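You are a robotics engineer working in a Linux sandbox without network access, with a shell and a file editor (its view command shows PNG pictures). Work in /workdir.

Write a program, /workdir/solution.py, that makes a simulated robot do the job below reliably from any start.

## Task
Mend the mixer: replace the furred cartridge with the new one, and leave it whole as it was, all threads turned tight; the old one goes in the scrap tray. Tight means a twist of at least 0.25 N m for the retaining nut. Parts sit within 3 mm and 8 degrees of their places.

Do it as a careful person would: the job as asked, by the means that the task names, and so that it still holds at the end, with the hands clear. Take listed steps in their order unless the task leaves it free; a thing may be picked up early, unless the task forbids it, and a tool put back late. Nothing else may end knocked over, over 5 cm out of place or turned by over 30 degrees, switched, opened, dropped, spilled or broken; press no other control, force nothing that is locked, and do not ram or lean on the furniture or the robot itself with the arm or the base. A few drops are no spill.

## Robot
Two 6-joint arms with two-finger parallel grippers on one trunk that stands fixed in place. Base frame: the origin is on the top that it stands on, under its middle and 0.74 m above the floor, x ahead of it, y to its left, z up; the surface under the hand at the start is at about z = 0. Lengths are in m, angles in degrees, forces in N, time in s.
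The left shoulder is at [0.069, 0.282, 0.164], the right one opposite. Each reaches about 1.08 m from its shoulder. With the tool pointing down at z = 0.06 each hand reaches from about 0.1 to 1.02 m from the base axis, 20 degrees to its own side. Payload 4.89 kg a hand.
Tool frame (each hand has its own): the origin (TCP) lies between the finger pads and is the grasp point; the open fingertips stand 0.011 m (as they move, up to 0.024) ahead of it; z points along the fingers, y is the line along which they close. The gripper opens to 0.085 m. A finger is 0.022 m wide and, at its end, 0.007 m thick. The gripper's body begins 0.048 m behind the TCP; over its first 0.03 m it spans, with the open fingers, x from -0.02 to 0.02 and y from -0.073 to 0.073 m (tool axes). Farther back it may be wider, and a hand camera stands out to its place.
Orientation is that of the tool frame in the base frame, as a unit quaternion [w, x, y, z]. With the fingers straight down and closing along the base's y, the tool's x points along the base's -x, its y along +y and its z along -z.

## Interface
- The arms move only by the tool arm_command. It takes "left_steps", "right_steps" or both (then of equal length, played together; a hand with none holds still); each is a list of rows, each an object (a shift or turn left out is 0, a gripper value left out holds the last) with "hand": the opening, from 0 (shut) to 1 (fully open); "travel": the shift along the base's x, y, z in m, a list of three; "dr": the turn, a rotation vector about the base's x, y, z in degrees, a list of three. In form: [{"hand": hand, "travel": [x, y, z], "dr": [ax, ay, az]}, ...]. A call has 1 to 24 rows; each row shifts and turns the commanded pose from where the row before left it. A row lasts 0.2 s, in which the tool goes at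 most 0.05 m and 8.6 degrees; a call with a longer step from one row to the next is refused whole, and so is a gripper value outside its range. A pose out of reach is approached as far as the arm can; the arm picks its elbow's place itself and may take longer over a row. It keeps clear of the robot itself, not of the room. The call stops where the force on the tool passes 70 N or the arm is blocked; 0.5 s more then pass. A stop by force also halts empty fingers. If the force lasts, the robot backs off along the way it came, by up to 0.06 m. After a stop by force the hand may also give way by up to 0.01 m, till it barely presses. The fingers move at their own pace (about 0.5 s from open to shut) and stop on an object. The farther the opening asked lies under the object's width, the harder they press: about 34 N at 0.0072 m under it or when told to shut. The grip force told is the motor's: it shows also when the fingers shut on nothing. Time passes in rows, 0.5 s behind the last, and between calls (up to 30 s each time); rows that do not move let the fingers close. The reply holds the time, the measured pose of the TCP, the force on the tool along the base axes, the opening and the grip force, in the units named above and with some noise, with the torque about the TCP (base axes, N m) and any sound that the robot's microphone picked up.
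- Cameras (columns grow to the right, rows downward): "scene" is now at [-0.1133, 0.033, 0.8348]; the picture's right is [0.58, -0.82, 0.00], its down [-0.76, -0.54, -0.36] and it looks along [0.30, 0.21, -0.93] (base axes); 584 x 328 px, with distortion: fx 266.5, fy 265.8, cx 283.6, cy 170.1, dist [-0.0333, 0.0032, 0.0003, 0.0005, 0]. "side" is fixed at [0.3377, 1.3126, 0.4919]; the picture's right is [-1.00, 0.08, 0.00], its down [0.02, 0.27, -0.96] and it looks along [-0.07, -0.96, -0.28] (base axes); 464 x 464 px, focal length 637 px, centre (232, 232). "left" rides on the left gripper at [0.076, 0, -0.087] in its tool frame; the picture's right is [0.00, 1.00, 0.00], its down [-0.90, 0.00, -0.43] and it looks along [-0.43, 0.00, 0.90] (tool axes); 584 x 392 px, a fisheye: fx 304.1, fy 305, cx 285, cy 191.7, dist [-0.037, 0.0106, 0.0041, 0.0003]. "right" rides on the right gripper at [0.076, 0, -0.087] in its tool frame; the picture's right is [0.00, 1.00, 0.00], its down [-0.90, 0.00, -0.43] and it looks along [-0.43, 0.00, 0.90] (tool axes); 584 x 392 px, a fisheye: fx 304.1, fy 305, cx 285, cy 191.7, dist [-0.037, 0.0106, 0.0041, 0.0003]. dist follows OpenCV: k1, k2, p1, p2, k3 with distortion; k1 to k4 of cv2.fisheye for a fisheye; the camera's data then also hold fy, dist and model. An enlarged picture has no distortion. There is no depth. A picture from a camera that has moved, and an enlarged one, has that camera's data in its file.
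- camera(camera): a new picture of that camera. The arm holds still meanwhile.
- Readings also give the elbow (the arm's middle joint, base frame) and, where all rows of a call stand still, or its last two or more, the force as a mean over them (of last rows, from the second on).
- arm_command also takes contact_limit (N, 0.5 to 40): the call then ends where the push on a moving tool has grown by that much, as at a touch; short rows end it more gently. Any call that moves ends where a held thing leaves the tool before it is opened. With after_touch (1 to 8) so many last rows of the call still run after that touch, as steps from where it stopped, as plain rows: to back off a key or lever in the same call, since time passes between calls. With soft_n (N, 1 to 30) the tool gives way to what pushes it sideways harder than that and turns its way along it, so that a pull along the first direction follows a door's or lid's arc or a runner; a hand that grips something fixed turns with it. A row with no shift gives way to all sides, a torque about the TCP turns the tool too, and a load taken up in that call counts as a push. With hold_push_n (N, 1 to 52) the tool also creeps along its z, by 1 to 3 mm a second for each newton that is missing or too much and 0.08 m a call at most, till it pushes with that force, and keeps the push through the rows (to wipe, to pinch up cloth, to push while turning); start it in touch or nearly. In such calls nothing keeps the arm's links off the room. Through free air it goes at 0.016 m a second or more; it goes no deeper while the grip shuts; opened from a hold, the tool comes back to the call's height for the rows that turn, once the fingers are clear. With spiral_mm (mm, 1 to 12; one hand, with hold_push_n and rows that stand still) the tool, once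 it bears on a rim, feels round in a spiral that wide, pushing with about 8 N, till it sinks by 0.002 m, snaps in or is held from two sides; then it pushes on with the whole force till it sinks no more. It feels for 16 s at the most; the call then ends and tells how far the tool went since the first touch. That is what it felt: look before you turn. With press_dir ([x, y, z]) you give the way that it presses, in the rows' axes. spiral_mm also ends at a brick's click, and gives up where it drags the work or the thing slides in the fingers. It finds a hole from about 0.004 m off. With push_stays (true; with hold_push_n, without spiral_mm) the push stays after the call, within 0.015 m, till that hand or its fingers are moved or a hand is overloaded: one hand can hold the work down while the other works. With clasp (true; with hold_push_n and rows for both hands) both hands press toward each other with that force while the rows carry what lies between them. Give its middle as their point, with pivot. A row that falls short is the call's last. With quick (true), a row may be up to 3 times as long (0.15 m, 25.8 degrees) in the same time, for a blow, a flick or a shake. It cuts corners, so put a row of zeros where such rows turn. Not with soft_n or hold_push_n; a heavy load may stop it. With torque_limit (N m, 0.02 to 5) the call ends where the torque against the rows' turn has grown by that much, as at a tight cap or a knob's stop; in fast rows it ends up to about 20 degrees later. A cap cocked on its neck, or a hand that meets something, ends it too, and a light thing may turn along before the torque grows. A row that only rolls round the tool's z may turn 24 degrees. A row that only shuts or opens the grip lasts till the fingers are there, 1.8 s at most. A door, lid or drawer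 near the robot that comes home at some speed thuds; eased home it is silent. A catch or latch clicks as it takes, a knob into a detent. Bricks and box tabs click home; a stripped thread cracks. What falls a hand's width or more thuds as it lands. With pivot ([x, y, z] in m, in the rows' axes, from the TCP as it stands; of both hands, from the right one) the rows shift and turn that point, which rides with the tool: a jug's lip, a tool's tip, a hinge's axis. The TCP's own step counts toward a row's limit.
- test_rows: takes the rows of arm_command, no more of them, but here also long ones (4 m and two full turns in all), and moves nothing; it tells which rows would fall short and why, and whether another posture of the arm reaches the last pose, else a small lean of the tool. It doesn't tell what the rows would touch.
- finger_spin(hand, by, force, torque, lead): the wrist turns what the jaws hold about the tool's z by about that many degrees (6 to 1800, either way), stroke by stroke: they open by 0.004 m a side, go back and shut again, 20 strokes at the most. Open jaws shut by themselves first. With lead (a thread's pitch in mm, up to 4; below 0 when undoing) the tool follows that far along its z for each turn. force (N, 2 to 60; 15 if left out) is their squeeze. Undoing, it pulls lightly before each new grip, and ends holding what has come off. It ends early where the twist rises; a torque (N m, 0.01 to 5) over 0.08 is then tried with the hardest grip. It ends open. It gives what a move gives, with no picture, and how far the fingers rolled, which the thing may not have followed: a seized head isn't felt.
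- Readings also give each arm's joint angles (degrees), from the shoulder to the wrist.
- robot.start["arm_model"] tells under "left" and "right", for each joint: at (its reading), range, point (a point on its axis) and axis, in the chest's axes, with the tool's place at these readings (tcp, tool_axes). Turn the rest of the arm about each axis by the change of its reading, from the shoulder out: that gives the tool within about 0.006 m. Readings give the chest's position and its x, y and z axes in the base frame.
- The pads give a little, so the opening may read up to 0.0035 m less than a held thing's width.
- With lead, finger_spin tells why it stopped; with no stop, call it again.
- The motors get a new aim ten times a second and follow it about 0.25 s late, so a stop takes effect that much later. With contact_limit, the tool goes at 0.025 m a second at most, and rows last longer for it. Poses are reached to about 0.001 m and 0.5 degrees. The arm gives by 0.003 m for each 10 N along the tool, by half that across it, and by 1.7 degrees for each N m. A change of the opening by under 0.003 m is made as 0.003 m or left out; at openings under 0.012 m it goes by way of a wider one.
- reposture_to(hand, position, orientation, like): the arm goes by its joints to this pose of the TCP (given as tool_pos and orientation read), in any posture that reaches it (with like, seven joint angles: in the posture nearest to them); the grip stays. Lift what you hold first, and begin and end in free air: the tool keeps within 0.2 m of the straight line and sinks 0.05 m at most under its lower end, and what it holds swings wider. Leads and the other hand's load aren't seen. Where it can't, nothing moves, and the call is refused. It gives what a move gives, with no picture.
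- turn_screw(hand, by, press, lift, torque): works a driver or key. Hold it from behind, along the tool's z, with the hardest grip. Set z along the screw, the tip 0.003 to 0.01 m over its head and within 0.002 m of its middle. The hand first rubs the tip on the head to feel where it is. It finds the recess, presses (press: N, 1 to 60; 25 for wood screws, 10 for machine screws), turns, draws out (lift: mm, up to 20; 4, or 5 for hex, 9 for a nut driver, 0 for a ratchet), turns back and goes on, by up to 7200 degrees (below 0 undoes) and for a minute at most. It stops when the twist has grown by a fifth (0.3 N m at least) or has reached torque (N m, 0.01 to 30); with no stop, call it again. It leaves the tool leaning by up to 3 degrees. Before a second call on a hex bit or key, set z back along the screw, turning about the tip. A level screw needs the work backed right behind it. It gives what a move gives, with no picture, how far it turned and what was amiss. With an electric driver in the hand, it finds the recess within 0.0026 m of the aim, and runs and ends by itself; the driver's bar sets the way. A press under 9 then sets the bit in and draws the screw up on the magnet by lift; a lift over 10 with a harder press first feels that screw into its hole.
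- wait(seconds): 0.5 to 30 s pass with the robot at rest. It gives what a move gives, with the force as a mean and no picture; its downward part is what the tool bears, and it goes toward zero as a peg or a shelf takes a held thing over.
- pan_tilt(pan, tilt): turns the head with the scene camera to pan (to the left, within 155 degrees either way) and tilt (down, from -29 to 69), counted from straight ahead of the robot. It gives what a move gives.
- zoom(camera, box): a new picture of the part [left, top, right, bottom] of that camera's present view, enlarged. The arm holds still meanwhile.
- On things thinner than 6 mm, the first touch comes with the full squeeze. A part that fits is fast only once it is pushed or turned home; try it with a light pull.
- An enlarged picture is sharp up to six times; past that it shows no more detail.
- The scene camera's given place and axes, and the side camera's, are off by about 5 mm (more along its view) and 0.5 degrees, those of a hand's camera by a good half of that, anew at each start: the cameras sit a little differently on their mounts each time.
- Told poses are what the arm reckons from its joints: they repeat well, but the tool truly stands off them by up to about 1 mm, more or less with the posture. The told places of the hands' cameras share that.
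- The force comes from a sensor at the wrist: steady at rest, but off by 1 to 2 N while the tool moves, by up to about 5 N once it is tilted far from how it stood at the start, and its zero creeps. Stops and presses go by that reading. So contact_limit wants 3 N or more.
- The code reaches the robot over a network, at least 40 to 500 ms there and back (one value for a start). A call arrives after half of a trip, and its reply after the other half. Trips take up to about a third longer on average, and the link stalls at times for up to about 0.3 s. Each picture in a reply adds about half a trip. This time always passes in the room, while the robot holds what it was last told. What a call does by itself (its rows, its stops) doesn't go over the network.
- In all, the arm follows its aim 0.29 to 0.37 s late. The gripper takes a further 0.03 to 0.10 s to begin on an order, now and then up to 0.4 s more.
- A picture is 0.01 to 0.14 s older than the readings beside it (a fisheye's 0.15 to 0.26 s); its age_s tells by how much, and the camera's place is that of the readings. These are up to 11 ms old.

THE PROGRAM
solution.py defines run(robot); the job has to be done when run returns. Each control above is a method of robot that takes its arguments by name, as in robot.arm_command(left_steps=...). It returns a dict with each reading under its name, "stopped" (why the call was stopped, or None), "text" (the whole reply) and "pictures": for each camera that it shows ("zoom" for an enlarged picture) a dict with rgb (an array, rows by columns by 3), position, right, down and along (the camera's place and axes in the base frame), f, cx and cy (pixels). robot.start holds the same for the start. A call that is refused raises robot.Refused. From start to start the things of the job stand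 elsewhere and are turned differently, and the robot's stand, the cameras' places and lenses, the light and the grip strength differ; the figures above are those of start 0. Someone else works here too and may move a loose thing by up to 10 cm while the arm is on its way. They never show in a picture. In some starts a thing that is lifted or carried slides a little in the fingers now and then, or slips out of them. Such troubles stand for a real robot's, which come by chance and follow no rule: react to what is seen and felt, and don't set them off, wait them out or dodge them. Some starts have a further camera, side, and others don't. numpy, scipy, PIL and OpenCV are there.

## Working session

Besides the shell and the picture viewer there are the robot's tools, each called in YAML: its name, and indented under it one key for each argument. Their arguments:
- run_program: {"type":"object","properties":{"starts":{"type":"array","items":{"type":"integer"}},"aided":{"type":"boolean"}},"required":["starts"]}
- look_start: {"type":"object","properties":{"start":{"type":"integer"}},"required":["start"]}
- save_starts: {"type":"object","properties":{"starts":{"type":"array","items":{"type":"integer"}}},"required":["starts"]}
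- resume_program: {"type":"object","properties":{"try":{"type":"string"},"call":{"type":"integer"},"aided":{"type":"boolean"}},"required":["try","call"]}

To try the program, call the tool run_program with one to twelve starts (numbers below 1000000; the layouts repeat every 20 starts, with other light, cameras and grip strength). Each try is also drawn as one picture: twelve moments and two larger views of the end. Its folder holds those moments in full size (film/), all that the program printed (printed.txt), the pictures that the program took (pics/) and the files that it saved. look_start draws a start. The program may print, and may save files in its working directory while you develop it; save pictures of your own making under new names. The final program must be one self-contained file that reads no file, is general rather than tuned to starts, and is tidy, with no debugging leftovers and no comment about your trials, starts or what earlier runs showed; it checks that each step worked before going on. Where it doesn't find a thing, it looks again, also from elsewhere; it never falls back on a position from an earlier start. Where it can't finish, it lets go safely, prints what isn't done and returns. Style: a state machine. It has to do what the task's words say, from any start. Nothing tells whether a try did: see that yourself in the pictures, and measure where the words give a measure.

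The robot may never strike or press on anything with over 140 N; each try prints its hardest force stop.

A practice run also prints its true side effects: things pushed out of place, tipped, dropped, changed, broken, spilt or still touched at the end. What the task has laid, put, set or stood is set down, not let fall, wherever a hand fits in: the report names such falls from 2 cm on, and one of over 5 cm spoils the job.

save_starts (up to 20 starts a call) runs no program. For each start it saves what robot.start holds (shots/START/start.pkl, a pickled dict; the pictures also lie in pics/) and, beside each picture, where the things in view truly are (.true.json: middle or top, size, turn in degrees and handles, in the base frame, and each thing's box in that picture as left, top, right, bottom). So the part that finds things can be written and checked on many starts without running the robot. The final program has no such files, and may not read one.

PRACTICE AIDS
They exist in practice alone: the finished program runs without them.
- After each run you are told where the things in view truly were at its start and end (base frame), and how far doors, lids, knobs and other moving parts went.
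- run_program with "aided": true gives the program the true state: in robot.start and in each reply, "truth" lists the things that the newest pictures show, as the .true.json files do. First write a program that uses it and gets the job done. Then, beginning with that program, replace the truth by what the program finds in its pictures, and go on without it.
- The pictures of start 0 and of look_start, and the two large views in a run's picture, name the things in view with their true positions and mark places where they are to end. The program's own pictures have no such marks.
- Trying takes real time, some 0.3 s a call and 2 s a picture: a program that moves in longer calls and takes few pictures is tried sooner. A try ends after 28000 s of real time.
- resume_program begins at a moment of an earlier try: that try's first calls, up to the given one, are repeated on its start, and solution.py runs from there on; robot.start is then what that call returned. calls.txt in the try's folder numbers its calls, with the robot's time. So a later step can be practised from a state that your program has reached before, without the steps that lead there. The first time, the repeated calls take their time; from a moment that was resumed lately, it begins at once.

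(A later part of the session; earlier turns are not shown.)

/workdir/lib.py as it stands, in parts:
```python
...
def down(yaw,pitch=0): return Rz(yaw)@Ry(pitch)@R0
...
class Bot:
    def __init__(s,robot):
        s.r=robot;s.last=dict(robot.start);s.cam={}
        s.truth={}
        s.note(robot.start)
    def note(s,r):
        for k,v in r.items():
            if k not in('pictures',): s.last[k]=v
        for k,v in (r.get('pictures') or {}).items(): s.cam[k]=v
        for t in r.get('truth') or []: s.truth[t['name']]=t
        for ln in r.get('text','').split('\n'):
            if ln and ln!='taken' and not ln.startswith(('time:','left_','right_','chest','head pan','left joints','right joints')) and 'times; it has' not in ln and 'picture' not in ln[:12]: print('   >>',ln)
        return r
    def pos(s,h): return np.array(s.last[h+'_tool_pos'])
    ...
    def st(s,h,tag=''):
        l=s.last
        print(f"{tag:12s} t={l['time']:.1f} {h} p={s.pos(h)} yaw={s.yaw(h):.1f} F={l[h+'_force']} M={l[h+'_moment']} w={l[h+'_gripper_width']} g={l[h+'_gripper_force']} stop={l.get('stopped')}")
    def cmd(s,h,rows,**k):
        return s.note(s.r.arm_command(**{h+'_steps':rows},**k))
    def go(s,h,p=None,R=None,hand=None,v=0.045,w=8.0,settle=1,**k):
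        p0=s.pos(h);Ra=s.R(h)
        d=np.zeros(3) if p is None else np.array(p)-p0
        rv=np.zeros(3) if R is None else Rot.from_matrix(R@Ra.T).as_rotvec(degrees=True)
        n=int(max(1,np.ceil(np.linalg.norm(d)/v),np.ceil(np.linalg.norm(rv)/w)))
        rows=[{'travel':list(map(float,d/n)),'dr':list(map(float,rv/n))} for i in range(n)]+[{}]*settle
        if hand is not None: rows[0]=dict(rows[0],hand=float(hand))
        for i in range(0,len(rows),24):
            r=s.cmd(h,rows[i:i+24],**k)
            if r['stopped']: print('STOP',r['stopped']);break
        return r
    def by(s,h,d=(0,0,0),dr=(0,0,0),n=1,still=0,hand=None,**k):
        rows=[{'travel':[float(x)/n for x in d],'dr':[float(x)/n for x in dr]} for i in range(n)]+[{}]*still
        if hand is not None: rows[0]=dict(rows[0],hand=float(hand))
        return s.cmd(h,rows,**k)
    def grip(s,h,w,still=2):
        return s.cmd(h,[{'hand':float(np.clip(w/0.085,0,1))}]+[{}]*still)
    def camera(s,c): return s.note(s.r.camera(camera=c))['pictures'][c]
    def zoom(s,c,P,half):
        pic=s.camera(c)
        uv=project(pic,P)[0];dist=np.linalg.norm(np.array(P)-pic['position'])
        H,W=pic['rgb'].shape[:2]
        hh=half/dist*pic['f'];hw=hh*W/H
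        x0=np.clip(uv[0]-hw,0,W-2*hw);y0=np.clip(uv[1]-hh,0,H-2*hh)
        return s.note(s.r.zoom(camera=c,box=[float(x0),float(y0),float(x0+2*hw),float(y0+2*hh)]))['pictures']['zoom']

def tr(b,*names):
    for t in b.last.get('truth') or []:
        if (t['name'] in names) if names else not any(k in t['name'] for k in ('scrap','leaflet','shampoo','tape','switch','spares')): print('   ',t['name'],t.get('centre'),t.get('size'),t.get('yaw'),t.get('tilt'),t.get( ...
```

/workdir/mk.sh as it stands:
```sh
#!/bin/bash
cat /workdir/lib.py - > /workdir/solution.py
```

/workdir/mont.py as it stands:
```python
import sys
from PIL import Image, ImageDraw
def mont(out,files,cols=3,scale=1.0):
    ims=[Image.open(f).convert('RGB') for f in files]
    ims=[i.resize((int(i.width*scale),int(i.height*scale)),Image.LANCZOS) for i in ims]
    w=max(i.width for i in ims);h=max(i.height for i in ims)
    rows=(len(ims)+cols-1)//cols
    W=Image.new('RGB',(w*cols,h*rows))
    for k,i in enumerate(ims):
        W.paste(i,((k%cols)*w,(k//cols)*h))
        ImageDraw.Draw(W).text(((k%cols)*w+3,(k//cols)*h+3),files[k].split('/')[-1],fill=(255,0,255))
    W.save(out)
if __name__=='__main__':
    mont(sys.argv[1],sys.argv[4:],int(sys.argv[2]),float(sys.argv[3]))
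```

View /workdir/v/a.png

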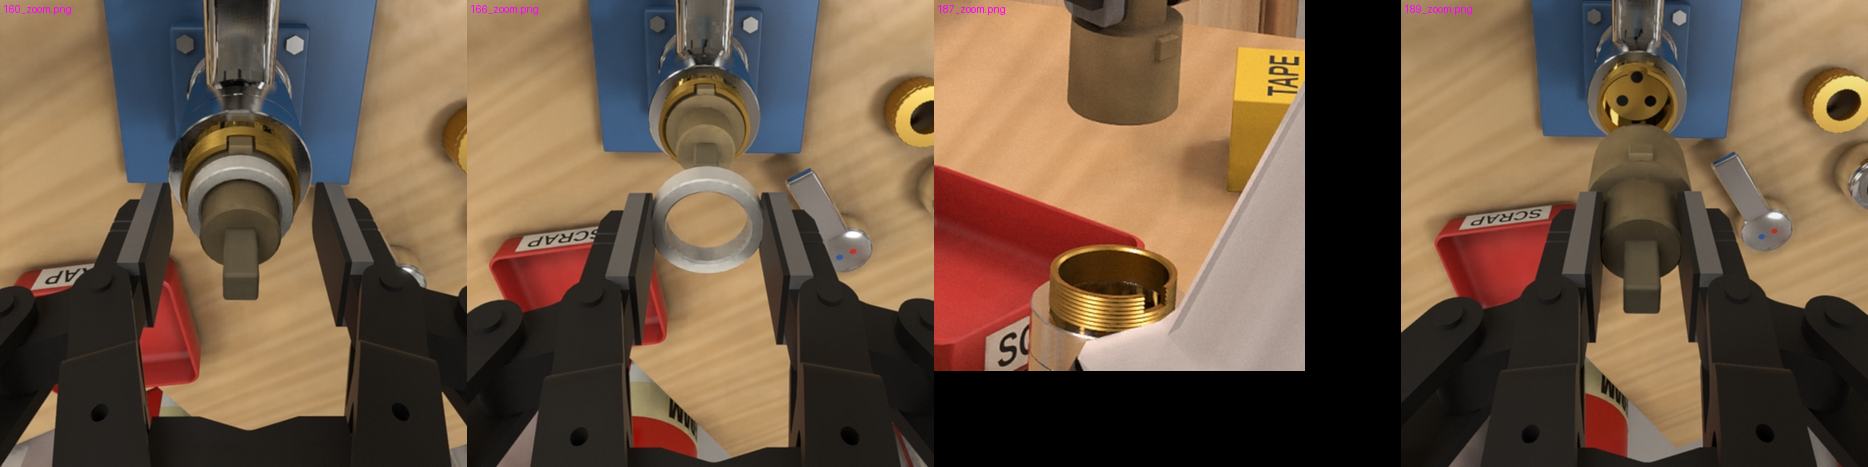

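```bash
cd /workdir; python3 - <<'EOF'
s=open('lib.py').read()
s=s.replace("""        s.note(robot.start)
""","""        s.note(robot.start)
        s.aim={h:[s.pos(h),s.R(h)] for h in('left','right')}
""")
s=s.replace("""        return s.note(s.r.arm_command(**{h+'_steps':rows},**k))
""","""        r=s.note(s.r.arm_command(**{h+'_steps':rows},**k))
        p,R=s.aim[h];path=[(p,R)]
        for row in rows:
            d=np.array(row.get('travel',[0,0,0.]));w=np.array(row.get('dr',[0,0,0.]))
            for i in range(20):
                p=p+d/20;R=Rot.from_rotvec(w/20,degrees=True).as_matrix()@R;path.append((p,R))
        if r['stopped']:
            mp,mR=s.pos(h),s.R(h)
            p,R=min(path,key=lambda a:np.linalg.norm(a[0]-mp)+0.1*np.linalg.norm(a[1]-mR))
        s.aim[h]=[p,R]
        return r
""")
s=s.replace("p0=s.pos(h);Ra=s.R(h)","p0,Ra=s.aim[h]")
s=s.replace("""stop={l.get('stopped')}")""","""{'STOP' if l.get('stopped') else ''} e={(s.pos(h)-s.aim[h][0])*1000} tilt={np.degrees(s.R(h)[:2,2]).round(2)}")""")
s=s.replace("print('   >>',ln)","print('   >>',ln[:110])")
s=s.replace("{h} p=","p=")
open('lib.py','w').write(s)
EOF
./mk.sh <<'EOF'
def run(robot):
    b=Bot(robot);h='right'
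    A=np.array([0.2438,-0.0148]);psi=-32.5
    S=[0.363,-0.214]
    b.go(h,[*S,0.24],down(-23));b.go(h,[*S,0.075],down(-23));b.st(h,'low')
    r=b.by(h,[0,0,-0.02],n=10,contact_limit=4);b.st(h,'set')
    b.grip(h,0.04);b.go(h,[*S,0.25],down(-23))
    b.go('left',[0.15,0.75,0.4],down(45))
    C=[0.257,0.309]
    b.go(h,[*C,0.25],down(18));b.go(h,[*C,0.11],down(18));b.st(h,'over')
    b.zoom(h,[*C,0.04],0.04)
    b.go(h,[*C,0.061],down(18),v=0.02);b.st(h,'at')
    b.grip(h,0);b.st(h,'grip')
    b.go(h,[*C,0.21],down(18));b.go(h,[*A,0.21],down(psi));b.go(h,[*A,0.19],down(psi),settle=2);b.st(h,'over')
    b.zoom(h,[*A,0.14],0.04);tr(b,'new cartridge','furred cartridge')
    for i in range(4):
        r=b.by(h,[0,0,-0.01],n=5,still=2,contact_limit=5);b.st(h,'in')
        if r['stopped']:break
    b.zoom(h,[*A,0.14],0.04);tr(b,'new cartridge')
EOF
```

```text
(no output)
```

resume_program:
  try: "runs/010_start6"
  call: 155
  aided: true

```text
start 6: the program ran to its end; ended at 247 s after 23 calls; force stops 0; side effects: none; picture: runs/011_start6/film.png
truly, at the start (base frame, m): guest room mixer middle [0.224, -0.001, 0.064], turned -122.0 degrees; new cartridge middle [0.256, 0.309, 0.038], turned -72.0 degrees; dome cover middle [0.244, -0.014, 0.131], turned -122.0 degrees; tap lever middle [0.216, 0.004, 0.167], turned -122.0 degrees; scrap top [0.363, -0.214, 0.004], turned -113.0 degrees; plant bay light switch middle [0.46, -0.505, 0.344], turned to 18.0 degrees (shut 0.0, open 18.0); mixer leaflet middle [0.492, 0.42, 0.133], turned -93.0 degrees; scrap tray middle [0.363, -0.214, 0.015], turned -113.0 degrees
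truly, at the end (base frame, m): guest room mixer middle [0.224, -0.002, 0.064], turned -123.0 degrees; new cartridge middle [0.256, 0.309, 0.038], turned -72.0 degrees; thrust ring middle [0.36, 0.18, 0.004], turned -90.0 degrees; retaining nut middle [0.36, 0.1, 0.011], turned -150.0 degrees; dome cover middle [0.439, 0.1, 0.016], turned -90.0 degrees; tap lever middle [0.407, 0.001, 0.016], turned -91.0 degrees; furred cartridge middle [0.362, -0.213, 0.038], turned -114.0 degrees; scrap top [0.363, -0.214, 0.004], turned -113.0 degrees; scrap tray middle [0.363, -0.214, 0.015], turned -113.0 degrees; tape carton middle [0.26, -0.41, 0.021], turned -79.0 degrees; shampoo miniature middle [0.0, -0.31, 0.009], turned -91.0 degrees; plant bay light switch middle [0.46, -0.505, 0.344], turned to 18.0 degrees (shut 0.0, open 18.0); fire extinguisher middle [0.599, -0.341, -0.03], turned 180.0 degrees
truly, parts that move: plant bay light switch turns from 0 (shut) to 18 (open) degrees: 18 at the start, 18 to 18 on the way, 18 at the end
low          t=216.8 p=[ 0.3631 -0.2139  0.0754] yaw=-23.1 F=[0.3, -0.4, -0.5] M=[0.05, 0.03, 0.02] w=0.024 g=37.8  e=[0.1 0.1 0.4] tilt=[0.02 0.11]
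   >> stopped in row 9 (right hand): the force on the tool changed by as much as was asked; the commanded pose now l
set          t=219.3 p=[ 0.3632 -0.214   0.0616] yaw=-23.1 F=[0.4, 0.0, 0.6] M=[0.03, 0.07, 0.01] w=0.024 g=37.8 STOP e=[ 0.2 -0.   0. ] tilt=[0.02 0.11]
   >> right hand out of reach, approached as far as the arm can: row 9 (row 9: the arm would meet the other arm; sho
over         t=229.8 p=[0.286  0.1703 0.1101] yaw=7.0 F=[0.1, -0.3, -0.5] M=[0.04, 0.01, 0.01] w=0.0404 g=0.1  e=[  29.  -138.7    0.1] tilt=[ 0.01 -0.11]
at           t=231.6 p=[0.2862 0.1701 0.0612] yaw=7.0 F=[0.4, -0.1, 0.1] M=[0.02, 0.05, 0.03] w=0.0404 g=0.1  e=[  29.2 -138.9    0.2] tilt=[ 0.01 -0.11]
grip         t=233.1 p=[0.2862 0.1701 0.0612] yaw=7.0 F=[0.3, 0.1, -0.1] M=[0.0, 0.03, 0.03] w=0.0 g=26.2  e=[  29.2 -138.9    0.2] tilt=[ 0.01 -0.11]
over         t=238.5 p=[ 0.2729 -0.1538  0.1902] yaw=-43.6 F=[0.4, -0.1, 0.0] M=[0.02, 0.06, 0.04] w=0.0 g=25.8  e=[  29.1 -139.     0.2] tilt=[-0.3  -0.13]
    new cartridge [0.256, 0.309, 0.038] [0.035, 0.037, 0.068] -72.0 0 [0.004, 0.072]
    furred cartridge [0.362, -0.213, 0.038] [0.035, 0.037, 0.068] -114.0 0 [0.004, 0.072]
in           t=240.9 p=[ 0.2729 -0.1536  0.1805] yaw=-43.6 F=[0.2, -0.3, -0.2] M=[0.06, 0.03, 0.01] w=0.0 g=26.4  e=[  29.1 -138.8    0.5] tilt=[-0.3  -0.13]
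in           t=243.0 p=[ 0.2729 -0.1539  0.1709] yaw=-43.6 F=[0.2, 0.1, -0.3] M=[0.01, 0.03, 0.02] w=0.0 g=26.6  e=[  29.1 -139.1    0.9] tilt=[-0.3  -0.13]
in           t=245.1 p=[ 0.273  -0.1538  0.1603] yaw=-43.6 F=[0.0, -0.2, -0.2] M=[0.06, 0.02, 0.01] w=0.0 g=26.3  e=[  29.2 -139.     0.3] tilt=[-0.3  -0.13]
in           t=247.2 p=[ 0.2728 -0.1538  0.1507] yaw=-43.6 F=[0.4, -0.2, 0.2] M=[0.04, 0.05, 0.02] w=0.0 g=26.2  e=[  29.  -139.     0.7] tilt=[-0.3  -0.13]
    new cartridge [0.256, 0.309, 0.038] [0.035, 0.037, 0.068] -72.0 0 [0.004, 0.072]
```

```bash
cd /workdir; d=$(ls -d runs/* | tail -1); tail -1 $d/calls.txt; python3 mont.py v/a.png 4 0.8 $(ls $d/pics/*zoom*.png | tail -3)
```

```text
178 247.4 s zoom
```

View /workdir/v/a.png

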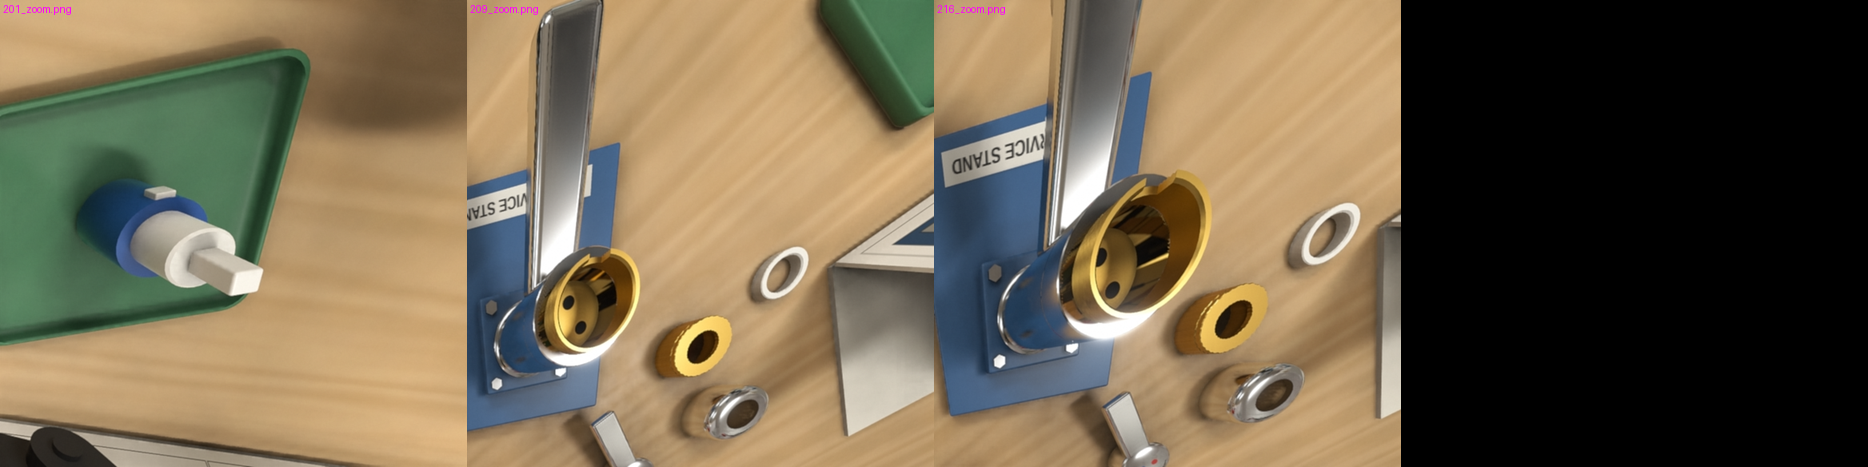

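```bash
cd /workdir
./mk.sh <<'EOF'
def run(robot):
    b=Bot(robot);h='right'
    A=np.array([0.2438,-0.0148]);psi=-32.5
    S=[0.363,-0.214]
    b.go(h,[*S,0.24],down(-23));b.go(h,[*S,0.075],down(-23));b.st(h,'low')
    r=b.by(h,[0,0,-0.02],n=10,contact_limit=4);b.st(h,'set')
    b.grip(h,0.04);b.go(h,[*S,0.25],down(-23))
    for pan in (150,90,-90):
        b.note(robot.pan_tilt(pan=pan,tilt=35));b.camera('scene')
    b.note(robot.pan_tilt(pan=10,tilt=66))
    for a in (45,75,105,130):
        b.go('left',[0.06+0.36*np.cos(np.radians(a)),0.42+0.36*np.sin(np.radians(a)),0.42],down(a),settle=0);print(b.last['left_joint angles'],b.last['left_elbow'])
    b.camera('scene')
    C=[0.257,0.309]
    b.go(h,[*C,0.25],down(18));b.go(h,[*C,0.11],down(18));b.st(h,'over')
    b.zoom(h,[*C,0.04],0.04)
    b.go(h,[*C,0.061],down(18),v=0.02);b.st(h,'at')
    b.grip(h,0);b.st(h,'grip')
    b.go(h,[*C,0.21],down(18));b.go(h,[*A,0.21],down(psi));b.go(h,[*A,0.19],down(psi),settle=2);b.st(h,'over')
    b.zoom(h,[*A,0.14],0.04);tr(b,'new cartridge','furred cartridge')
    for i in range(4):
        r=b.by(h,[0,0,-0.01],n=5,still=2,contact_limit=5);b.st(h,'in')
        if r['stopped']:break
    b.zoom(h,[*A,0.14],0.04);tr(b,'new cartridge')
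EOF
```

```text
(no output)
```

resume_program:
  try: "runs/010_start6"
  call: 155
  aided: true

```text
start 6: the program ran to its end; ended at 263 s after 34 calls; force stops 0; side effects: none; picture: runs/012_start6/film.png
truly, at the start (base frame, m): guest room mixer middle [0.224, -0.001, 0.064], turned -122.0 degrees; new cartridge middle [0.256, 0.309, 0.038], turned -72.0 degrees; dome cover middle [0.244, -0.014, 0.131], turned -122.0 degrees; tap lever middle [0.216, 0.004, 0.167], turned -122.0 degrees; scrap top [0.363, -0.214, 0.004], turned -113.0 degrees; plant bay light switch middle [0.46, -0.505, 0.344], turned to 18.0 degrees (shut 0.0, open 18.0); mixer leaflet middle [0.492, 0.42, 0.133], turned -93.0 degrees; scrap tray middle [0.363, -0.214, 0.015], turned -113.0 degrees
truly, at the end (base frame, m): guest room mixer middle [0.224, -0.002, 0.064], turned -123.0 degrees; new cartridge middle [0.235, 0.36, 0.023], turned -144.0 degrees; thrust ring middle [0.36, 0.18, 0.004], turned -90.0 degrees; retaining nut middle [0.36, 0.1, 0.011], turned -150.0 degrees; dome cover middle [0.439, 0.1, 0.016], turned -90.0 degrees; tap lever middle [0.407, 0.001, 0.016], turned -91.0 degrees; furred cartridge middle [0.362, -0.213, 0.038], turned -114.0 degrees; scrap top [0.363, -0.214, 0.004], turned -113.0 degrees; scrap tray middle [0.363, -0.214, 0.015], turned -113.0 degrees; spares tray middle [0.257, 0.309, 0.006], turned -72.0 degrees; tape carton middle [0.26, -0.41, 0.021], turned -79.0 degrees; shampoo miniature middle [0.0, -0.31, 0.009], turned -91.0 degrees
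truly, parts that move: plant bay light switch turns from 0 (shut) to 18 (open) degrees: 18 at the start, 18 to 18 on the way, 18 at the end
low          t=216.8 p=[ 0.3633 -0.2139  0.0744] yaw=-23.0 F=[0.2, -0.3, -0.6] M=[0.05, 0.02, 0.01] w=0.024 g=37.9  e=[ 0.3  0.1 -0.6] tilt=[0.02 0.11]
   >> stopped in row 9 (right hand): the force on the tool changed by as much as was asked; the commanded pose now l
set          t=219.2 p=[ 0.3632 -0.2137  0.0615] yaw=-23.1 F=[0.2, -0.1, 0.4] M=[0.02, 0.05, 0.0] w=0.024 g=37.6 STOP e=[0.2 0.3 0. ] tilt=[-0.11  0.02]
[-67.0, -20.0, 0.0, 95.5, 75.4, 89.9, -22.0] [0.0091, 0.283, 0.563]
[-97.1, -20.1, 0.0, 95.5, 75.4, 89.8, -22.2] [0.085, 0.2759, 0.5631]
[-127.1, -20.1, 0.0, 95.5, 75.5, 89.9, -22.1] [0.154, 0.3081, 0.5628]
[-152.0, -20.0, 0.0, 95.4, 75.4, 90.0, -21.8] [0.1909, 0.3581, 0.5627]
   >> right hand out of reach, approached as far as the arm can: row 12 (row 12: the arm would meet the other arm; s
over         t=245.2 p=[0.2637 0.2811 0.1104] yaw=15.3 F=[0.2, -0.2, 0.1] M=[0.03, 0.0, 0.0] w=0.0404 g=0.0  e=[  6.7 -27.9   0.4] tilt=[ 0.26 -0.2 ]
at           t=247.0 p=[0.2635 0.2811 0.0611] yaw=15.3 F=[0.6, -0.2, 0.1] M=[0.04, 0.08, 0.01] w=0.0404 g=0.1  e=[  6.5 -27.9   0.1] tilt=[ 0.26 -0.2 ]
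grip         t=248.5 p=[0.2634 0.2811 0.0611] yaw=15.7 F=[0.1, -0.1, 0.1] M=[0.02, -0.01, 0.01] w=0.0 g=26.1  e=[  6.4 -27.9   0.1] tilt=[ 0.24 -0.08]
over         t=253.9 p=[ 0.2498 -0.043   0.1902] yaw=-34.8 F=[0.4, -0.3, 0.1] M=[0.03, 0.06, 0.01] w=0.0 g=26.8  e=[  6.  -28.2   0.2] tilt=[-0.11  0.03]
    new cartridge [0.235, 0.36, 0.023] [0.035, 0.037, 0.068] -144.0 87 [0.0, 0.046]
    furred cartridge [0.362, -0.213, 0.038] [0.035, 0.037, 0.068] -114.0 0 [0.004, 0.072]
in           t=256.3 p=[ 0.2499 -0.0431  0.1802] yaw=-34.8 F=[0.2, 0.2, 0.0] M=[-0.01, 0.02, 0.01] w=0.0 g=26.2  e=[  6.1 -28.3   0.2] tilt=[-0.11  0.03]
in           t=258.4 p=[ 0.2498 -0.0429  0.1702] yaw=-34.8 F=[0.2, 0.0, -0.3] M=[0.01, 0.02, 0.02] w=0.0 g=26.5  e=[  6.  -28.1   0.2] tilt=[-0.11  0.03]
in           t=260.5 p=[ 0.2497 -0.043   0.1608] yaw=-34.8 F=[-0.1, -0.5, 0.3] M=[0.08, -0.02, 0.03] w=0.0 g=26.3  e=[  5.9 -28.2   0.8] tilt=[-0.11  0.03]
in           t=262.6 p=[ 0.2497 -0.0429  0.1509] yaw=-34.8 F=[0.4, -0.3, -0.3] M=[0.05, 0.03, 0.01] w=0.0 g=26.2  e=[  5.9 -28.1   0.9] tilt=[-0.11  0.03]
    new cartridge [0.235, 0.36, 0.023] [0.035, 0.037, 0.068] -144.0 87 [0.0, 0.046]
```

```bash
cd /workdir; d=$(ls -d runs/* | tail -1); tail -1 $d/calls.txt; python3 mont.py v/a.png 4 0.8 $(ls $d/pics/*scene*.png | tail -4) $(ls $d/pics/*zoom*.png | tail -3)
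```

```text
189 262.8 s zoom
```

View /workdir/v/a.png

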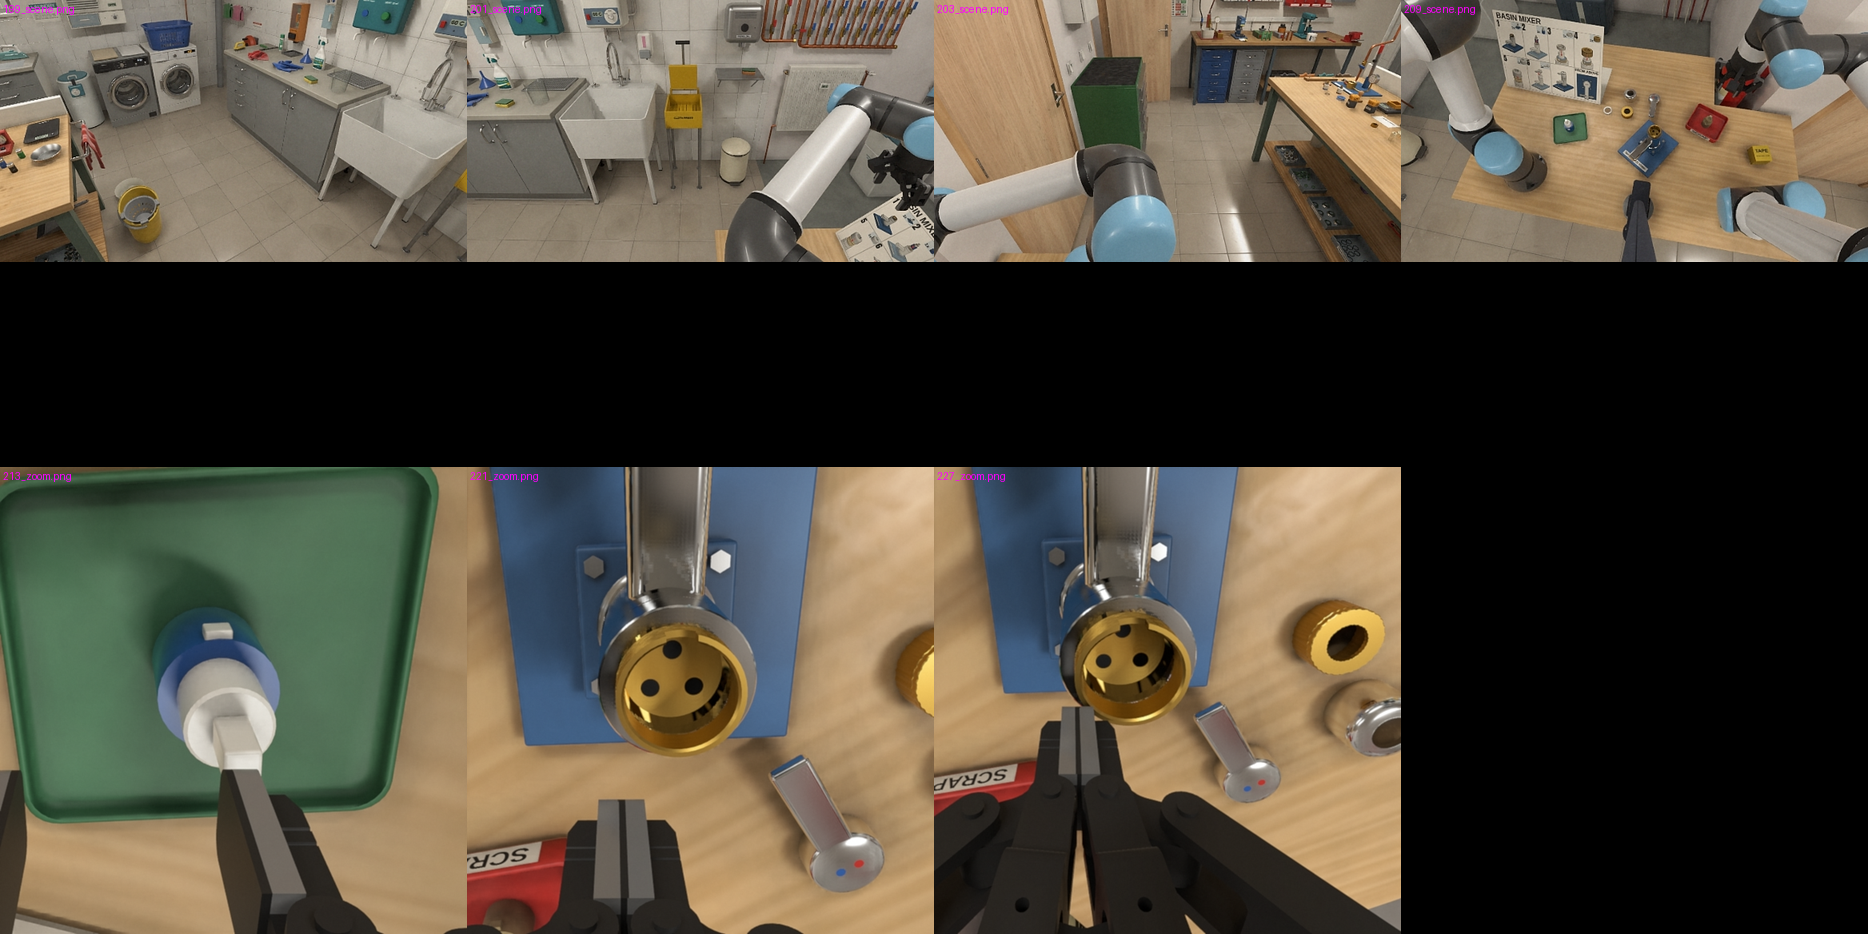

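```bash
cd /workdir; python3 - <<'EOF'
s=open('lib.py').read()
s=s.replace("""        p,R=s.aim[h];path=[(p,R)]
""","""        if 'out of reach' in r['text']: raise SystemExit(r['text'])
        p,R=s.aim[h];path=[(p,R)]
""")
open('lib.py','w').write(s)
EOF
./mk.sh <<'EOF'
def run(robot):
    b=Bot(robot);h='right'
    A=np.array([0.2438,-0.0148]);psi=-32.5
    S=[0.363,-0.214]
    b.go(h,[*S,0.24],down(-23));b.go(h,[*S,0.075],down(-23));b.st(h,'low')
    r=b.by(h,[0,0,-0.02],n=10,contact_limit=4);b.st(h,'set')
    b.grip(h,0.04);b.go(h,[*S,0.25],down(-23))
    for a,r in ((55,0.4),(85,0.5),(115,0.62)):
        b.go('left',[0.06+r*np.cos(np.radians(a)),0.42+r*np.sin(np.radians(a)),0.42],down(a),settle=0);print(b.last['left_joint angles'],b.last['left_elbow'])
    for C in ([0.3,0.41],[0.22,0.4],[0.2,0.3],[0.36,0.42],[0.3,0.46]):
        p=b.pos(h)
        r=robot.test_rows(right_steps=[{'travel':[C[0]-p[0],C[1]-p[1],0],'dr':[0,0,23]},{'travel':[0,0,-0.19]}]);print(C,r)
    C=[0.257,0.309]
    b.go(h,[*C,0.25],down(18));b.go(h,[*C,0.11],down(18));b.st(h,'over')
    b.zoom(h,[*C,0.04],0.04)
    b.go(h,[*C,0.061],down(18),v=0.02);b.st(h,'at')
    b.grip(h,0);b.st(h,'grip')
    b.go(h,[*C,0.21],down(18));b.go(h,[*A,0.21],down(psi));b.go(h,[*A,0.19],down(psi),settle=2);b.st(h,'over')
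    b.zoom(h,[*A,0.14],0.04);tr(b,'new cartridge','furred cartridge')
    for i in range(4):
        r=b.by(h,[0,0,-0.01],n=5,still=2,contact_limit=5);b.st(h,'in')
        if r['stopped']:break
    b.zoom(h,[*A,0.14],0.04);tr(b,'new cartridge')
EOF
```

```text
(no output)
```

resume_program:
  try: "runs/010_start6"
  call: 155
  aided: true

```text
start 6: the program ran to its end; ended at 248 s after 27 calls; force stops 0; side effects: mx cartridge is still touched; picture: runs/013_start6/film.png
truly, at the start (base frame, m): guest room mixer middle [0.224, -0.001, 0.064], turned -122.0 degrees; new cartridge middle [0.256, 0.309, 0.038], turned -72.0 degrees; dome cover middle [0.244, -0.014, 0.131], turned -122.0 degrees; tap lever middle [0.216, 0.004, 0.167], turned -122.0 degrees; scrap top [0.363, -0.214, 0.004], turned -113.0 degrees; plant bay light switch middle [0.46, -0.505, 0.344], turned to 18.0 degrees (shut 0.0, open 18.0); mixer leaflet middle [0.492, 0.42, 0.133], turned -93.0 degrees; scrap tray middle [0.363, -0.214, 0.015], turned -113.0 degrees
truly, at the end (base frame, m): guest room mixer middle [0.224, -0.002, 0.064], turned -123.0 degrees; new cartridge middle [0.243, -0.014, 0.159], turned -122.0 degrees; thrust ring middle [0.36, 0.18, 0.004], turned -90.0 degrees; retaining nut middle [0.36, 0.1, 0.011], turned -150.0 degrees; dome cover middle [0.439, 0.1, 0.016], turned -90.0 degrees; tap lever middle [0.407, 0.001, 0.016], turned -91.0 degrees; furred cartridge middle [0.362, -0.213, 0.038], turned -114.0 degrees; scrap top [0.363, -0.214, 0.004], turned -113.0 degrees; scrap tray middle [0.363, -0.214, 0.015], turned -113.0 degrees; spares tray middle [0.257, 0.309, 0.006], turned -72.0 degrees; shampoo miniature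 middle [0.0, -0.31, 0.009], turned -91.0 degrees; tape carton middle [0.26, -0.41, 0.021], turned -79.0 degrees
truly, parts that move: plant bay light switch turns from 0 (shut) to 18 (open) degrees: 18 at the start, 18 to 18 on the way, 18 at the end
0.022]}, {'name': 'dome cover', 'centre': [0.439, 0.1, 0.016], 'size': [0.052, 0.052, 0.032], 'yaw': -90.0, 'tilt': 0, 'foot_top_z': [0.0, 0.033]}, {'name': 'tap lever', 'centre': [0.407, 0.001, 0.016], 'size': [0.048, 0.116, 0.032], 'yaw': -91.0, 'tilt': 0, 'foot_top_z': [0.0, 0.032]}, {'name': 'furred cartridge', 'centre': [0.362, -0.213, 0.038], 'size': [0.035, 0.037, 0.068], 'yaw': -114.0, 'tilt': 0, 'foot_top_z': [0.004, 0.072]}, {'name': 'scrap', 'top': [0.363, -0.214, 0.004], 'size': [0.124, 0.114], 'yaw': -113.0}, {'name': 'scrap tray', 'centre': [0.363, -0.214, 0.015], 'size': [0.13, 0.12, 0.03], 'yaw': -113.0, 'tilt': 0, 'foot_top_z': [0.0, 0.03]}, {'name': 'tape carton', 'centre': [0.26, -0.41, 0.021], 'size': [0.06, 0.058, 0.042], 'yaw': -79.0, 'tilt': 0, 'foot_top_z': [0.0, 0.042]}, {'name': 'plant bay light switch', 'centre': [0.46, -0.505, 0.344], 'handles': [[0.456, -0.505, 0.346]], 'moves': 'turns', 'axis': [0.0, 1.0, 0.0], 'pivot': [0.466, -0.505, 0.343], 'now': 18.0, 'shut_open': [0.0, 18.0]}, {'name': 'fire extinguisher', 'centre': [0.599, -0.341, -0.03], 'size': [0.198, 0.166, 0.507], 'yaw': 180.0, 'tilt': 0, 'foot_top_z': [-0.284, 0.223], 'handles': [[0.545, -0.333, 0.151]]}, {'name': 'shampoo miniature', 'centre': [0.0, -0.31, 0.009], 'size': [0.064, 0.032, 0.017], 'yaw': -91.0, 'tilt': 0, 'foot_top_z': [0.0, 0.017]}], 'pictures': {}}
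over         t=236.2 p=[0.2576 0.3098 0.1101] yaw=17.7 F=[0.2, -0.5, -0.1] M=[0.08, 0.01, -0.01] w=0.0404 g=0.0  e=[0.6 0.8 0.1] tilt=[0.23 0.04]
at           t=238.0 p=[0.258  0.3102 0.0611] yaw=17.7 F=[0.1, -0.3, -0.1] M=[0.04, 0.0, 0.04] w=0.0404 g=0.1  e=[1.  1.2 0.1] tilt=[0.23 0.04]
grip         t=239.6 p=[0.258  0.3102 0.0613] yaw=17.7 F=[-0.2, 0.1, 0.0] M=[0.01, -0.02, 0.03] w=0.024 g=38.1  e=[1.  1.2 0.3] tilt=[0.23 0.04]
over         t=245.1 p=[ 0.2445 -0.0141  0.1904] yaw=-32.6 F=[0.3, -0.2, -0.6] M=[0.04, 0.04, 0.01] w=0.024 g=37.7  e=[0.7 0.7 0.4] tilt=[0.06 0.22]
    new cartridge [0.243, -0.013, 0.167] [0.035, 0.037, 0.068] -122.0 1 [0.133, 0.202]
    furred cartridge [0.362, -0.213, 0.038] [0.035, 0.037, 0.068] -114.0 0 [0.004, 0.072]
   >> stopped in row 7 (right hand): the force on the tool changed by as much as was asked; the commanded pose now l
in           t=247.3 p=[ 0.2447 -0.0148  0.1823] yaw=-32.6 F=[0.1, -0.9, -0.1] M=[0.0, 0.02, 0.02] w=0.024 g=37.7 STOP e=[ 0.9  0.  -0. ] tilt=[0.03 0.11]
    new cartridge [0.243, -0.014, 0.159] [0.035, 0.037, 0.068] -122.0 1 [0.125, 0.194]
```

```bash
cd /workdir; d=$(ls -d runs/* | tail -1); head -12 $d/printed.txt | cut -c1-600; tail -1 $d/calls.txt; python3 mont.py v/a.png 4 0.8 $(ls $d/pics/*zoom*.png | tail -3)
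```

```text
low          t=216.8 p=[ 0.3633 -0.2139  0.0744] yaw=-23.0 F=[0.2, -0.3, -0.6] M=[0.05, 0.02, 0.01] w=0.024 g=37.9  e=[ 0.3  0.1 -0.6] tilt=[0.02 0.11]
   >> stopped in row 9 (right hand): the force on the tool changed by as much as was asked; the commanded pose now l
set          t=219.2 p=[ 0.3632 -0.2137  0.0615] yaw=-23.1 F=[0.2, -0.1, 0.4] M=[0.02, 0.05, 0.0] w=0.024 g=37.6 STOP e=[0.2 0.3 0. ] tilt=[-0.11  0.02]
[-74.5, -14.3, 0.0, 91.6, 77.1, 90.1, -19.4] [0.039, 0.3172, 0.5761]
[-100.6, -0.7, 0.0, 80.0, 79.4, 90.0, -15.5] [0.068, 0.4158, 0.589]
[-127.4, 17.0, 0.0, 59.4, 76.2, 89.9, -12.6] [-0.0099, 0.523, 0.57]
[0.3, 0.41] {'stopped': None, 'text': 'right hand would fall short: row 1 (row 1: joint 3 at its end (1 is at the shoulder); short by 0.005 m and 0.0 degrees; another posture of the arm reaches the last pose)', 'right hand would fall short': 'row 1 (row 1: joint 3 at its end (1 is at the shoulder); short by 0.005 m and 0.0 degrees; another posture of the arm reaches the last pose)', 'truth': [{'name': 'guest room mixer', 'centre': [0.224, -0.002, 0.064], 'size': [0.15, 0.188, 0.127], 'yaw': -123.0, 'tilt': 0, 'foot_top_z': [0.0, 0.127]}, {'name': 'new cartridge', 'centre': [0.256, 0.309, 0.038
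[0.22, 0.4] {'stopped': None, 'text': 'right hand would fall short: row 2 (row 2: the arm would meet the other arm; short by 0.16 m and 0.0 degrees; no clear posture reaches the last pose from here; it does with the tool turned by [21.0, 21.0, 0.0] degrees about the base axes)', 'right hand would fall short': 'row 2 (row 2: the arm would meet the other arm; short by 0.16 m and 0.0 degrees; no clear posture reaches the last pose from here; it does with the tool turned by [21.0, 21.0, 0.0] degrees about the base axes)', 'truth': [{'name': 'guest room mixer', 'centre': [0.224, -0.002, 0.064], 'si
[0.2, 0.3] {'stopped': None, 'text': 'every row is in reach', 'every row is in reach': '', 'truth': [{'name': 'guest room mixer', 'centre': [0.224, -0.002, 0.064], 'size': [0.15, 0.188, 0.127], 'yaw': -123.0, 'tilt': 0, 'foot_top_z': [0.0, 0.127]}, {'name': 'new cartridge', 'centre': [0.256, 0.309, 0.038], 'size': [0.035, 0.037, 0.068], 'yaw': -72.0, 'tilt': 0, 'foot_top_z': [0.004, 0.072]}, {'name': 'thrust ring', 'centre': [0.36, 0.18, 0.004], 'size': [0.033, 0.033, 0.008], 'yaw': -90.0, 'tilt': 0, 'foot_top_z': [0.0, 0.008]}, {'name': 'retaining nut', 'centre': [0.36, 0.1, 0.011], 'size': [
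[0.36, 0.42] {'stopped': None, 'text': 'right hand would fall short: row 1, 2 (row 1: joint 3 at its end (1 is at the shoulder); short by 0.035 m and 1.0 degrees; another posture of the arm reaches the last pose)', 'right hand would fall short': 'row 1, 2 (row 1: joint 3 at its end (1 is at the shoulder); short by 0.035 m and 1.0 degrees; another posture of the arm reaches the last pose)', 'truth': [{'name': 'guest room mixer', 'centre': [0.224, -0.002, 0.064], 'size': [0.15, 0.188, 0.127], 'yaw': -123.0, 'tilt': 0, 'foot_top_z': [0.0, 0.127]}, {'name': 'new cartridge', 'centre': [0.256, 0.309
[0.3, 0.46] {'stopped': None, 'text': 'right hand would fall short: row 1, 2 (row 1: joint 3 at its end (1 is at the shoulder); short by 0.057 m and 2.0 degrees; no clear posture reaches the last pose from here; it does with the tool turned by [21.0, 21.0, 0.0] degrees about the base axes)', 'right hand would fall short': 'row 1, 2 (row 1: joint 3 at its end (1 is at the shoulder); short by 0.057 m and 2.0 degrees; no clear posture reaches the last pose from here; it does with the tool turned by [21.0, 21.0, 0.0] degrees about the base axes)', 'truth': [{'name': 'guest room mixer', 'centre': [
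over         t=236.2 p=[0.2576 0.3098 0.1101] yaw=17.7 F=[0.2, -0.5, -0.1] M=[0.08, 0.01, -0.01] w=0.0404 g=0.0  e=[0.6 0.8 0.1] tilt=[0.23 0.04]
182 247.5 s zoom
```

View /workdir/v/a.png

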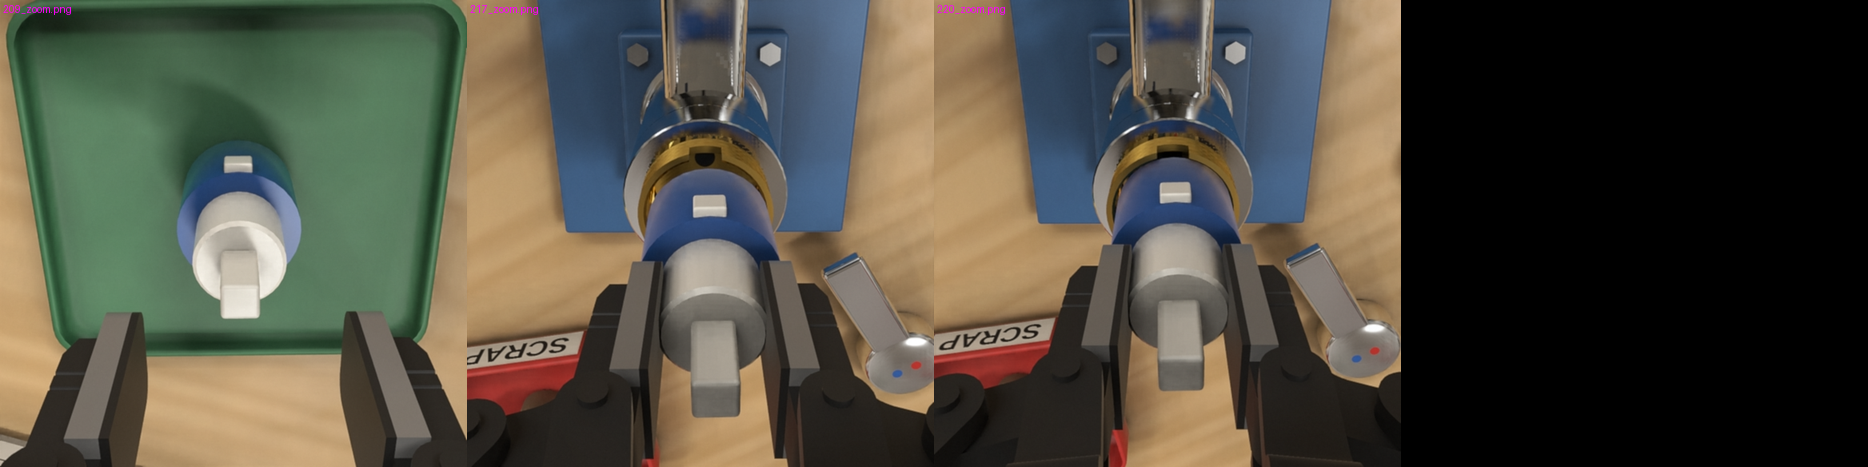

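```bash
cd /workdir; 
./mk.sh <<'EOF'
def run(robot):
    b=Bot(robot);h='right'
    A=np.array([0.2438,-0.0148]);psi=-32.5
    for i in range(10):
        r=b.by(h,[0,0,-0.003],n=2,still=2,contact_limit=15);b.st(h,'in')
        if r['stopped'] or b.last[h+'_force'][2]>10:break
    b.camera(h);tr(b,'new cartridge')
    b.grip(h,0.045);b.go(h,[*A,0.21],down(psi));b.camera(h);tr(b,'new cartridge')
    P=[0.3603,0.18]
    b.go(h,[*P,0.21],down(0));b.go(h,[*P,0.0245],down(0));b.st(h,'at');b.grip(h,0.029)
    b.go(h,[*P,0.21],down(0));b.go(h,[*A,0.21],down(psi));b.go(h,[*A,0.177],down(psi));b.st(h,'over')
    b.zoom(h,[*A,0.15],0.04)
    for i in range(3):
        r=b.by(h,[0,0,-0.01],n=5,still=2,contact_limit=5);b.st(h,'in')
        if r['stopped']:break
    b.grip(h,0.045);b.go(h,[*A,0.21],down(psi));b.camera(h);tr(b,'thrust ring')
    P=[0.3601,0.0998]
    b.grip(h,0.062)
    b.go(h,[*P,0.21],down(0));b.go(h,[*P,0.0238],down(0));b.st(h,'at');b.grip(h,0)
    b.go(h,[*P,0.21],down(0));b.go(h,[*A,0.21],down(0));b.by(h,dr=[0,0,120],n=5);b.go(h,[*A,0.175],down(120));b.st(h,'over')
    b.zoom(h,[*A,0.15],0.04)
    for i in range(4):
        r=b.by(h,[0,0,-0.01],n=5,still=2,contact_limit=5);b.st(h,'in')
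        if r['stopped']:break
    b.zoom(h,[*A,0.14],0.04);tr(b,'retaining nut')
EOF
```

```text
(no output)
```

resume_program:
  try: "runs/013_start6"
  call: 182
  aided: true

```text
start 6: the program ran to its end; ended at 306 s after 43 calls; force stops 0; side effects: mx nut is still touched; picture: runs/014_start6/film.png
truly, at the start (base frame, m): guest room mixer middle [0.224, -0.001, 0.064], turned -122.0 degrees; new cartridge middle [0.256, 0.309, 0.038], turned -72.0 degrees; dome cover middle [0.244, -0.014, 0.131], turned -122.0 degrees; tap lever middle [0.216, 0.004, 0.167], turned -122.0 degrees; scrap top [0.363, -0.214, 0.004], turned -113.0 degrees; plant bay light switch middle [0.46, -0.505, 0.344], turned to 18.0 degrees (shut 0.0, open 18.0); mixer leaflet middle [0.492, 0.42, 0.133], turned -93.0 degrees; scrap tray middle [0.363, -0.214, 0.015], turned -113.0 degrees
truly, at the end (base frame, m): guest room mixer middle [0.224, -0.002, 0.064], turned -123.0 degrees; new cartridge middle [0.243, -0.014, 0.133], turned -122.0 degrees; thrust ring middle [0.244, -0.014, 0.133], turned -123.0 degrees; retaining nut middle [0.244, -0.015, 0.134], turned -30.0 degrees; dome cover middle [0.439, 0.1, 0.016], turned -90.0 degrees; tap lever middle [0.407, 0.001, 0.016], turned -91.0 degrees; furred cartridge middle [0.362, -0.213, 0.038], turned -114.0 degrees; scrap top [0.363, -0.214, 0.004], turned -113.0 degrees; scrap tray middle [0.363, -0.214, 0.015], turned -113.0 degrees; spares tray middle [0.257, 0.309, 0.006], turned -72.0 degrees; shampoo miniature middle [0.0, -0.31, 0.009], turned -91.0 degrees; tape carton middle [0.26, -0.41, 0.021], turned -79.0 degrees
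truly, parts that move: plant bay light switch turns from 0 (shut) to 18 (open) degrees: 18 at the start, 18 to 18 on the way, 18 at the end
F=[0.0, -0.3, -0.5] M=[0.03, -0.02, 0.0] w=0.024 g=38.2  e=[ 0.3 -0.2  0.4] tilt=[0.17 0.19]
in           t=261.0 p=[ 0.2448 -0.0151  0.1562] yaw=-32.6 F=[-0.1, -1.3, 2.0] M=[0.07, 0.0, 0.0] w=0.024 g=37.9  e=[ 0.3 -0.3  1.1] tilt=[0.17 0.19]
in           t=262.5 p=[ 0.2448 -0.015   0.1562] yaw=-32.6 F=[-1.4, -5.9, 8.9] M=[0.03, -0.01, 0.0] w=0.024 g=38.1  e=[ 0.3 -0.2  4.1] tilt=[0.14 0.08]
    new cartridge [0.243, -0.014, 0.133] [0.035, 0.037, 0.068] -122.0 0 [0.099, 0.167]
    new cartridge [0.243, -0.014, 0.133] [0.035, 0.037, 0.068] -122.0 0 [0.099, 0.167]
at           t=270.0 p=[0.3601 0.1803 0.0245] yaw=-0.0 F=[0.1, -0.4, 0.1] M=[0.07, 0.01, 0.0] w=0.0456 g=0.0  e=[-0.2  0.3 -0. ] tilt=[0.23 0.  ]
over         t=276.8 p=[ 0.243  -0.0145  0.1771] yaw=-32.5 F=[0.9, 0.1, 0.1] M=[0.01, 0.12, 0.02] w=0.0331 g=22.3  e=[-0.8  0.3  0.1] tilt=[ 0.19 -0.17]
in           t=279.2 p=[ 0.2437 -0.0146  0.1675] yaw=-32.5 F=[0.0, 0.0, 0.3] M=[0.02, 0.0, 0.03] w=0.0331 g=22.3  e=[-0.1  0.2  0.5] tilt=[ 0.19 -0.17]
in           t=281.3 p=[ 0.2438 -0.0145  0.1574] yaw=-32.5 F=[0.0, 0.1, 0.2] M=[-0.01, 0.0, 0.01] w=0.0331 g=22.1  e=[-0.   0.3  0.4] tilt=[ 0.19 -0.17]
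   >> stopped in row 5 (right hand): the force on the tool changed by as much as was asked; the commanded pose now l
in           t=282.8 p=[ 0.244  -0.0143  0.1536] yaw=-32.5 F=[-0.2, -0.2, 1.0] M=[0.03, -0.05, 0.03] w=0.0331 g=22.2 STOP e=[ 0.2  0.5 -0. ] tilt=[ 0.19 -0.17]
    thrust ring [0.244, -0.014, 0.133] [0.033, 0.033, 0.008] -123.0 0 [0.129, 0.137]
at           t=291.0 p=[0.3603 0.1001 0.0239] yaw=-0.1 F=[0.1, -0.5, 0.0] M=[0.08, 0.02, 0.02] w=0.0624 g=0.0  e=[0.2 0.3 0.1] tilt=[-0.   -0.23]
over         t=298.9 p=[ 0.2436 -0.0146  0.1748] yaw=119.8 F=[-0.2, -0.5, -0.8] M=[0.07, -0.03, 0.01] w=0.0475 g=37.8  e=[-0.2  0.2 -0.2] tilt=[0.06 0.1 ]
in           t=301.3 p=[ 0.244  -0.0147  0.1653] yaw=119.8 F=[0.0, -0.3, -0.6] M=[0.06, -0.02, 0.0] w=0.0475 g=37.5  e=[0.2 0.1 0.3] tilt=[0.06 0.1 ]
in           t=303.6 p=[ 0.2437 -0.0147  0.1552] yaw=119.8 F=[-0.6, -0.5, -0.9] M=[0.08, -0.09, 0.01] w=0.0475 g=37.9  e=[-0.1  0.1  0.2] tilt=[0.06 0.1 ]
   >> stopped in row 6 (right hand): the force on the tool changed by as much as was asked; the commanded pose now l
in           t=305.3 p=[ 0.2437 -0.0151  0.1474] yaw=119.8 F=[-0.2, -0.6, 1.1] M=[-0.03, 0.01, 0.02] w=0.0475 g=37.4 STOP e=[-0.1 -0.3 -0. ] tilt=[ 0. -0.]
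    retaining nut [0.244, -0.015, 0.134] [0.047, 0.047, 0.022] -30.0 0 [0.123, 0.145]
```

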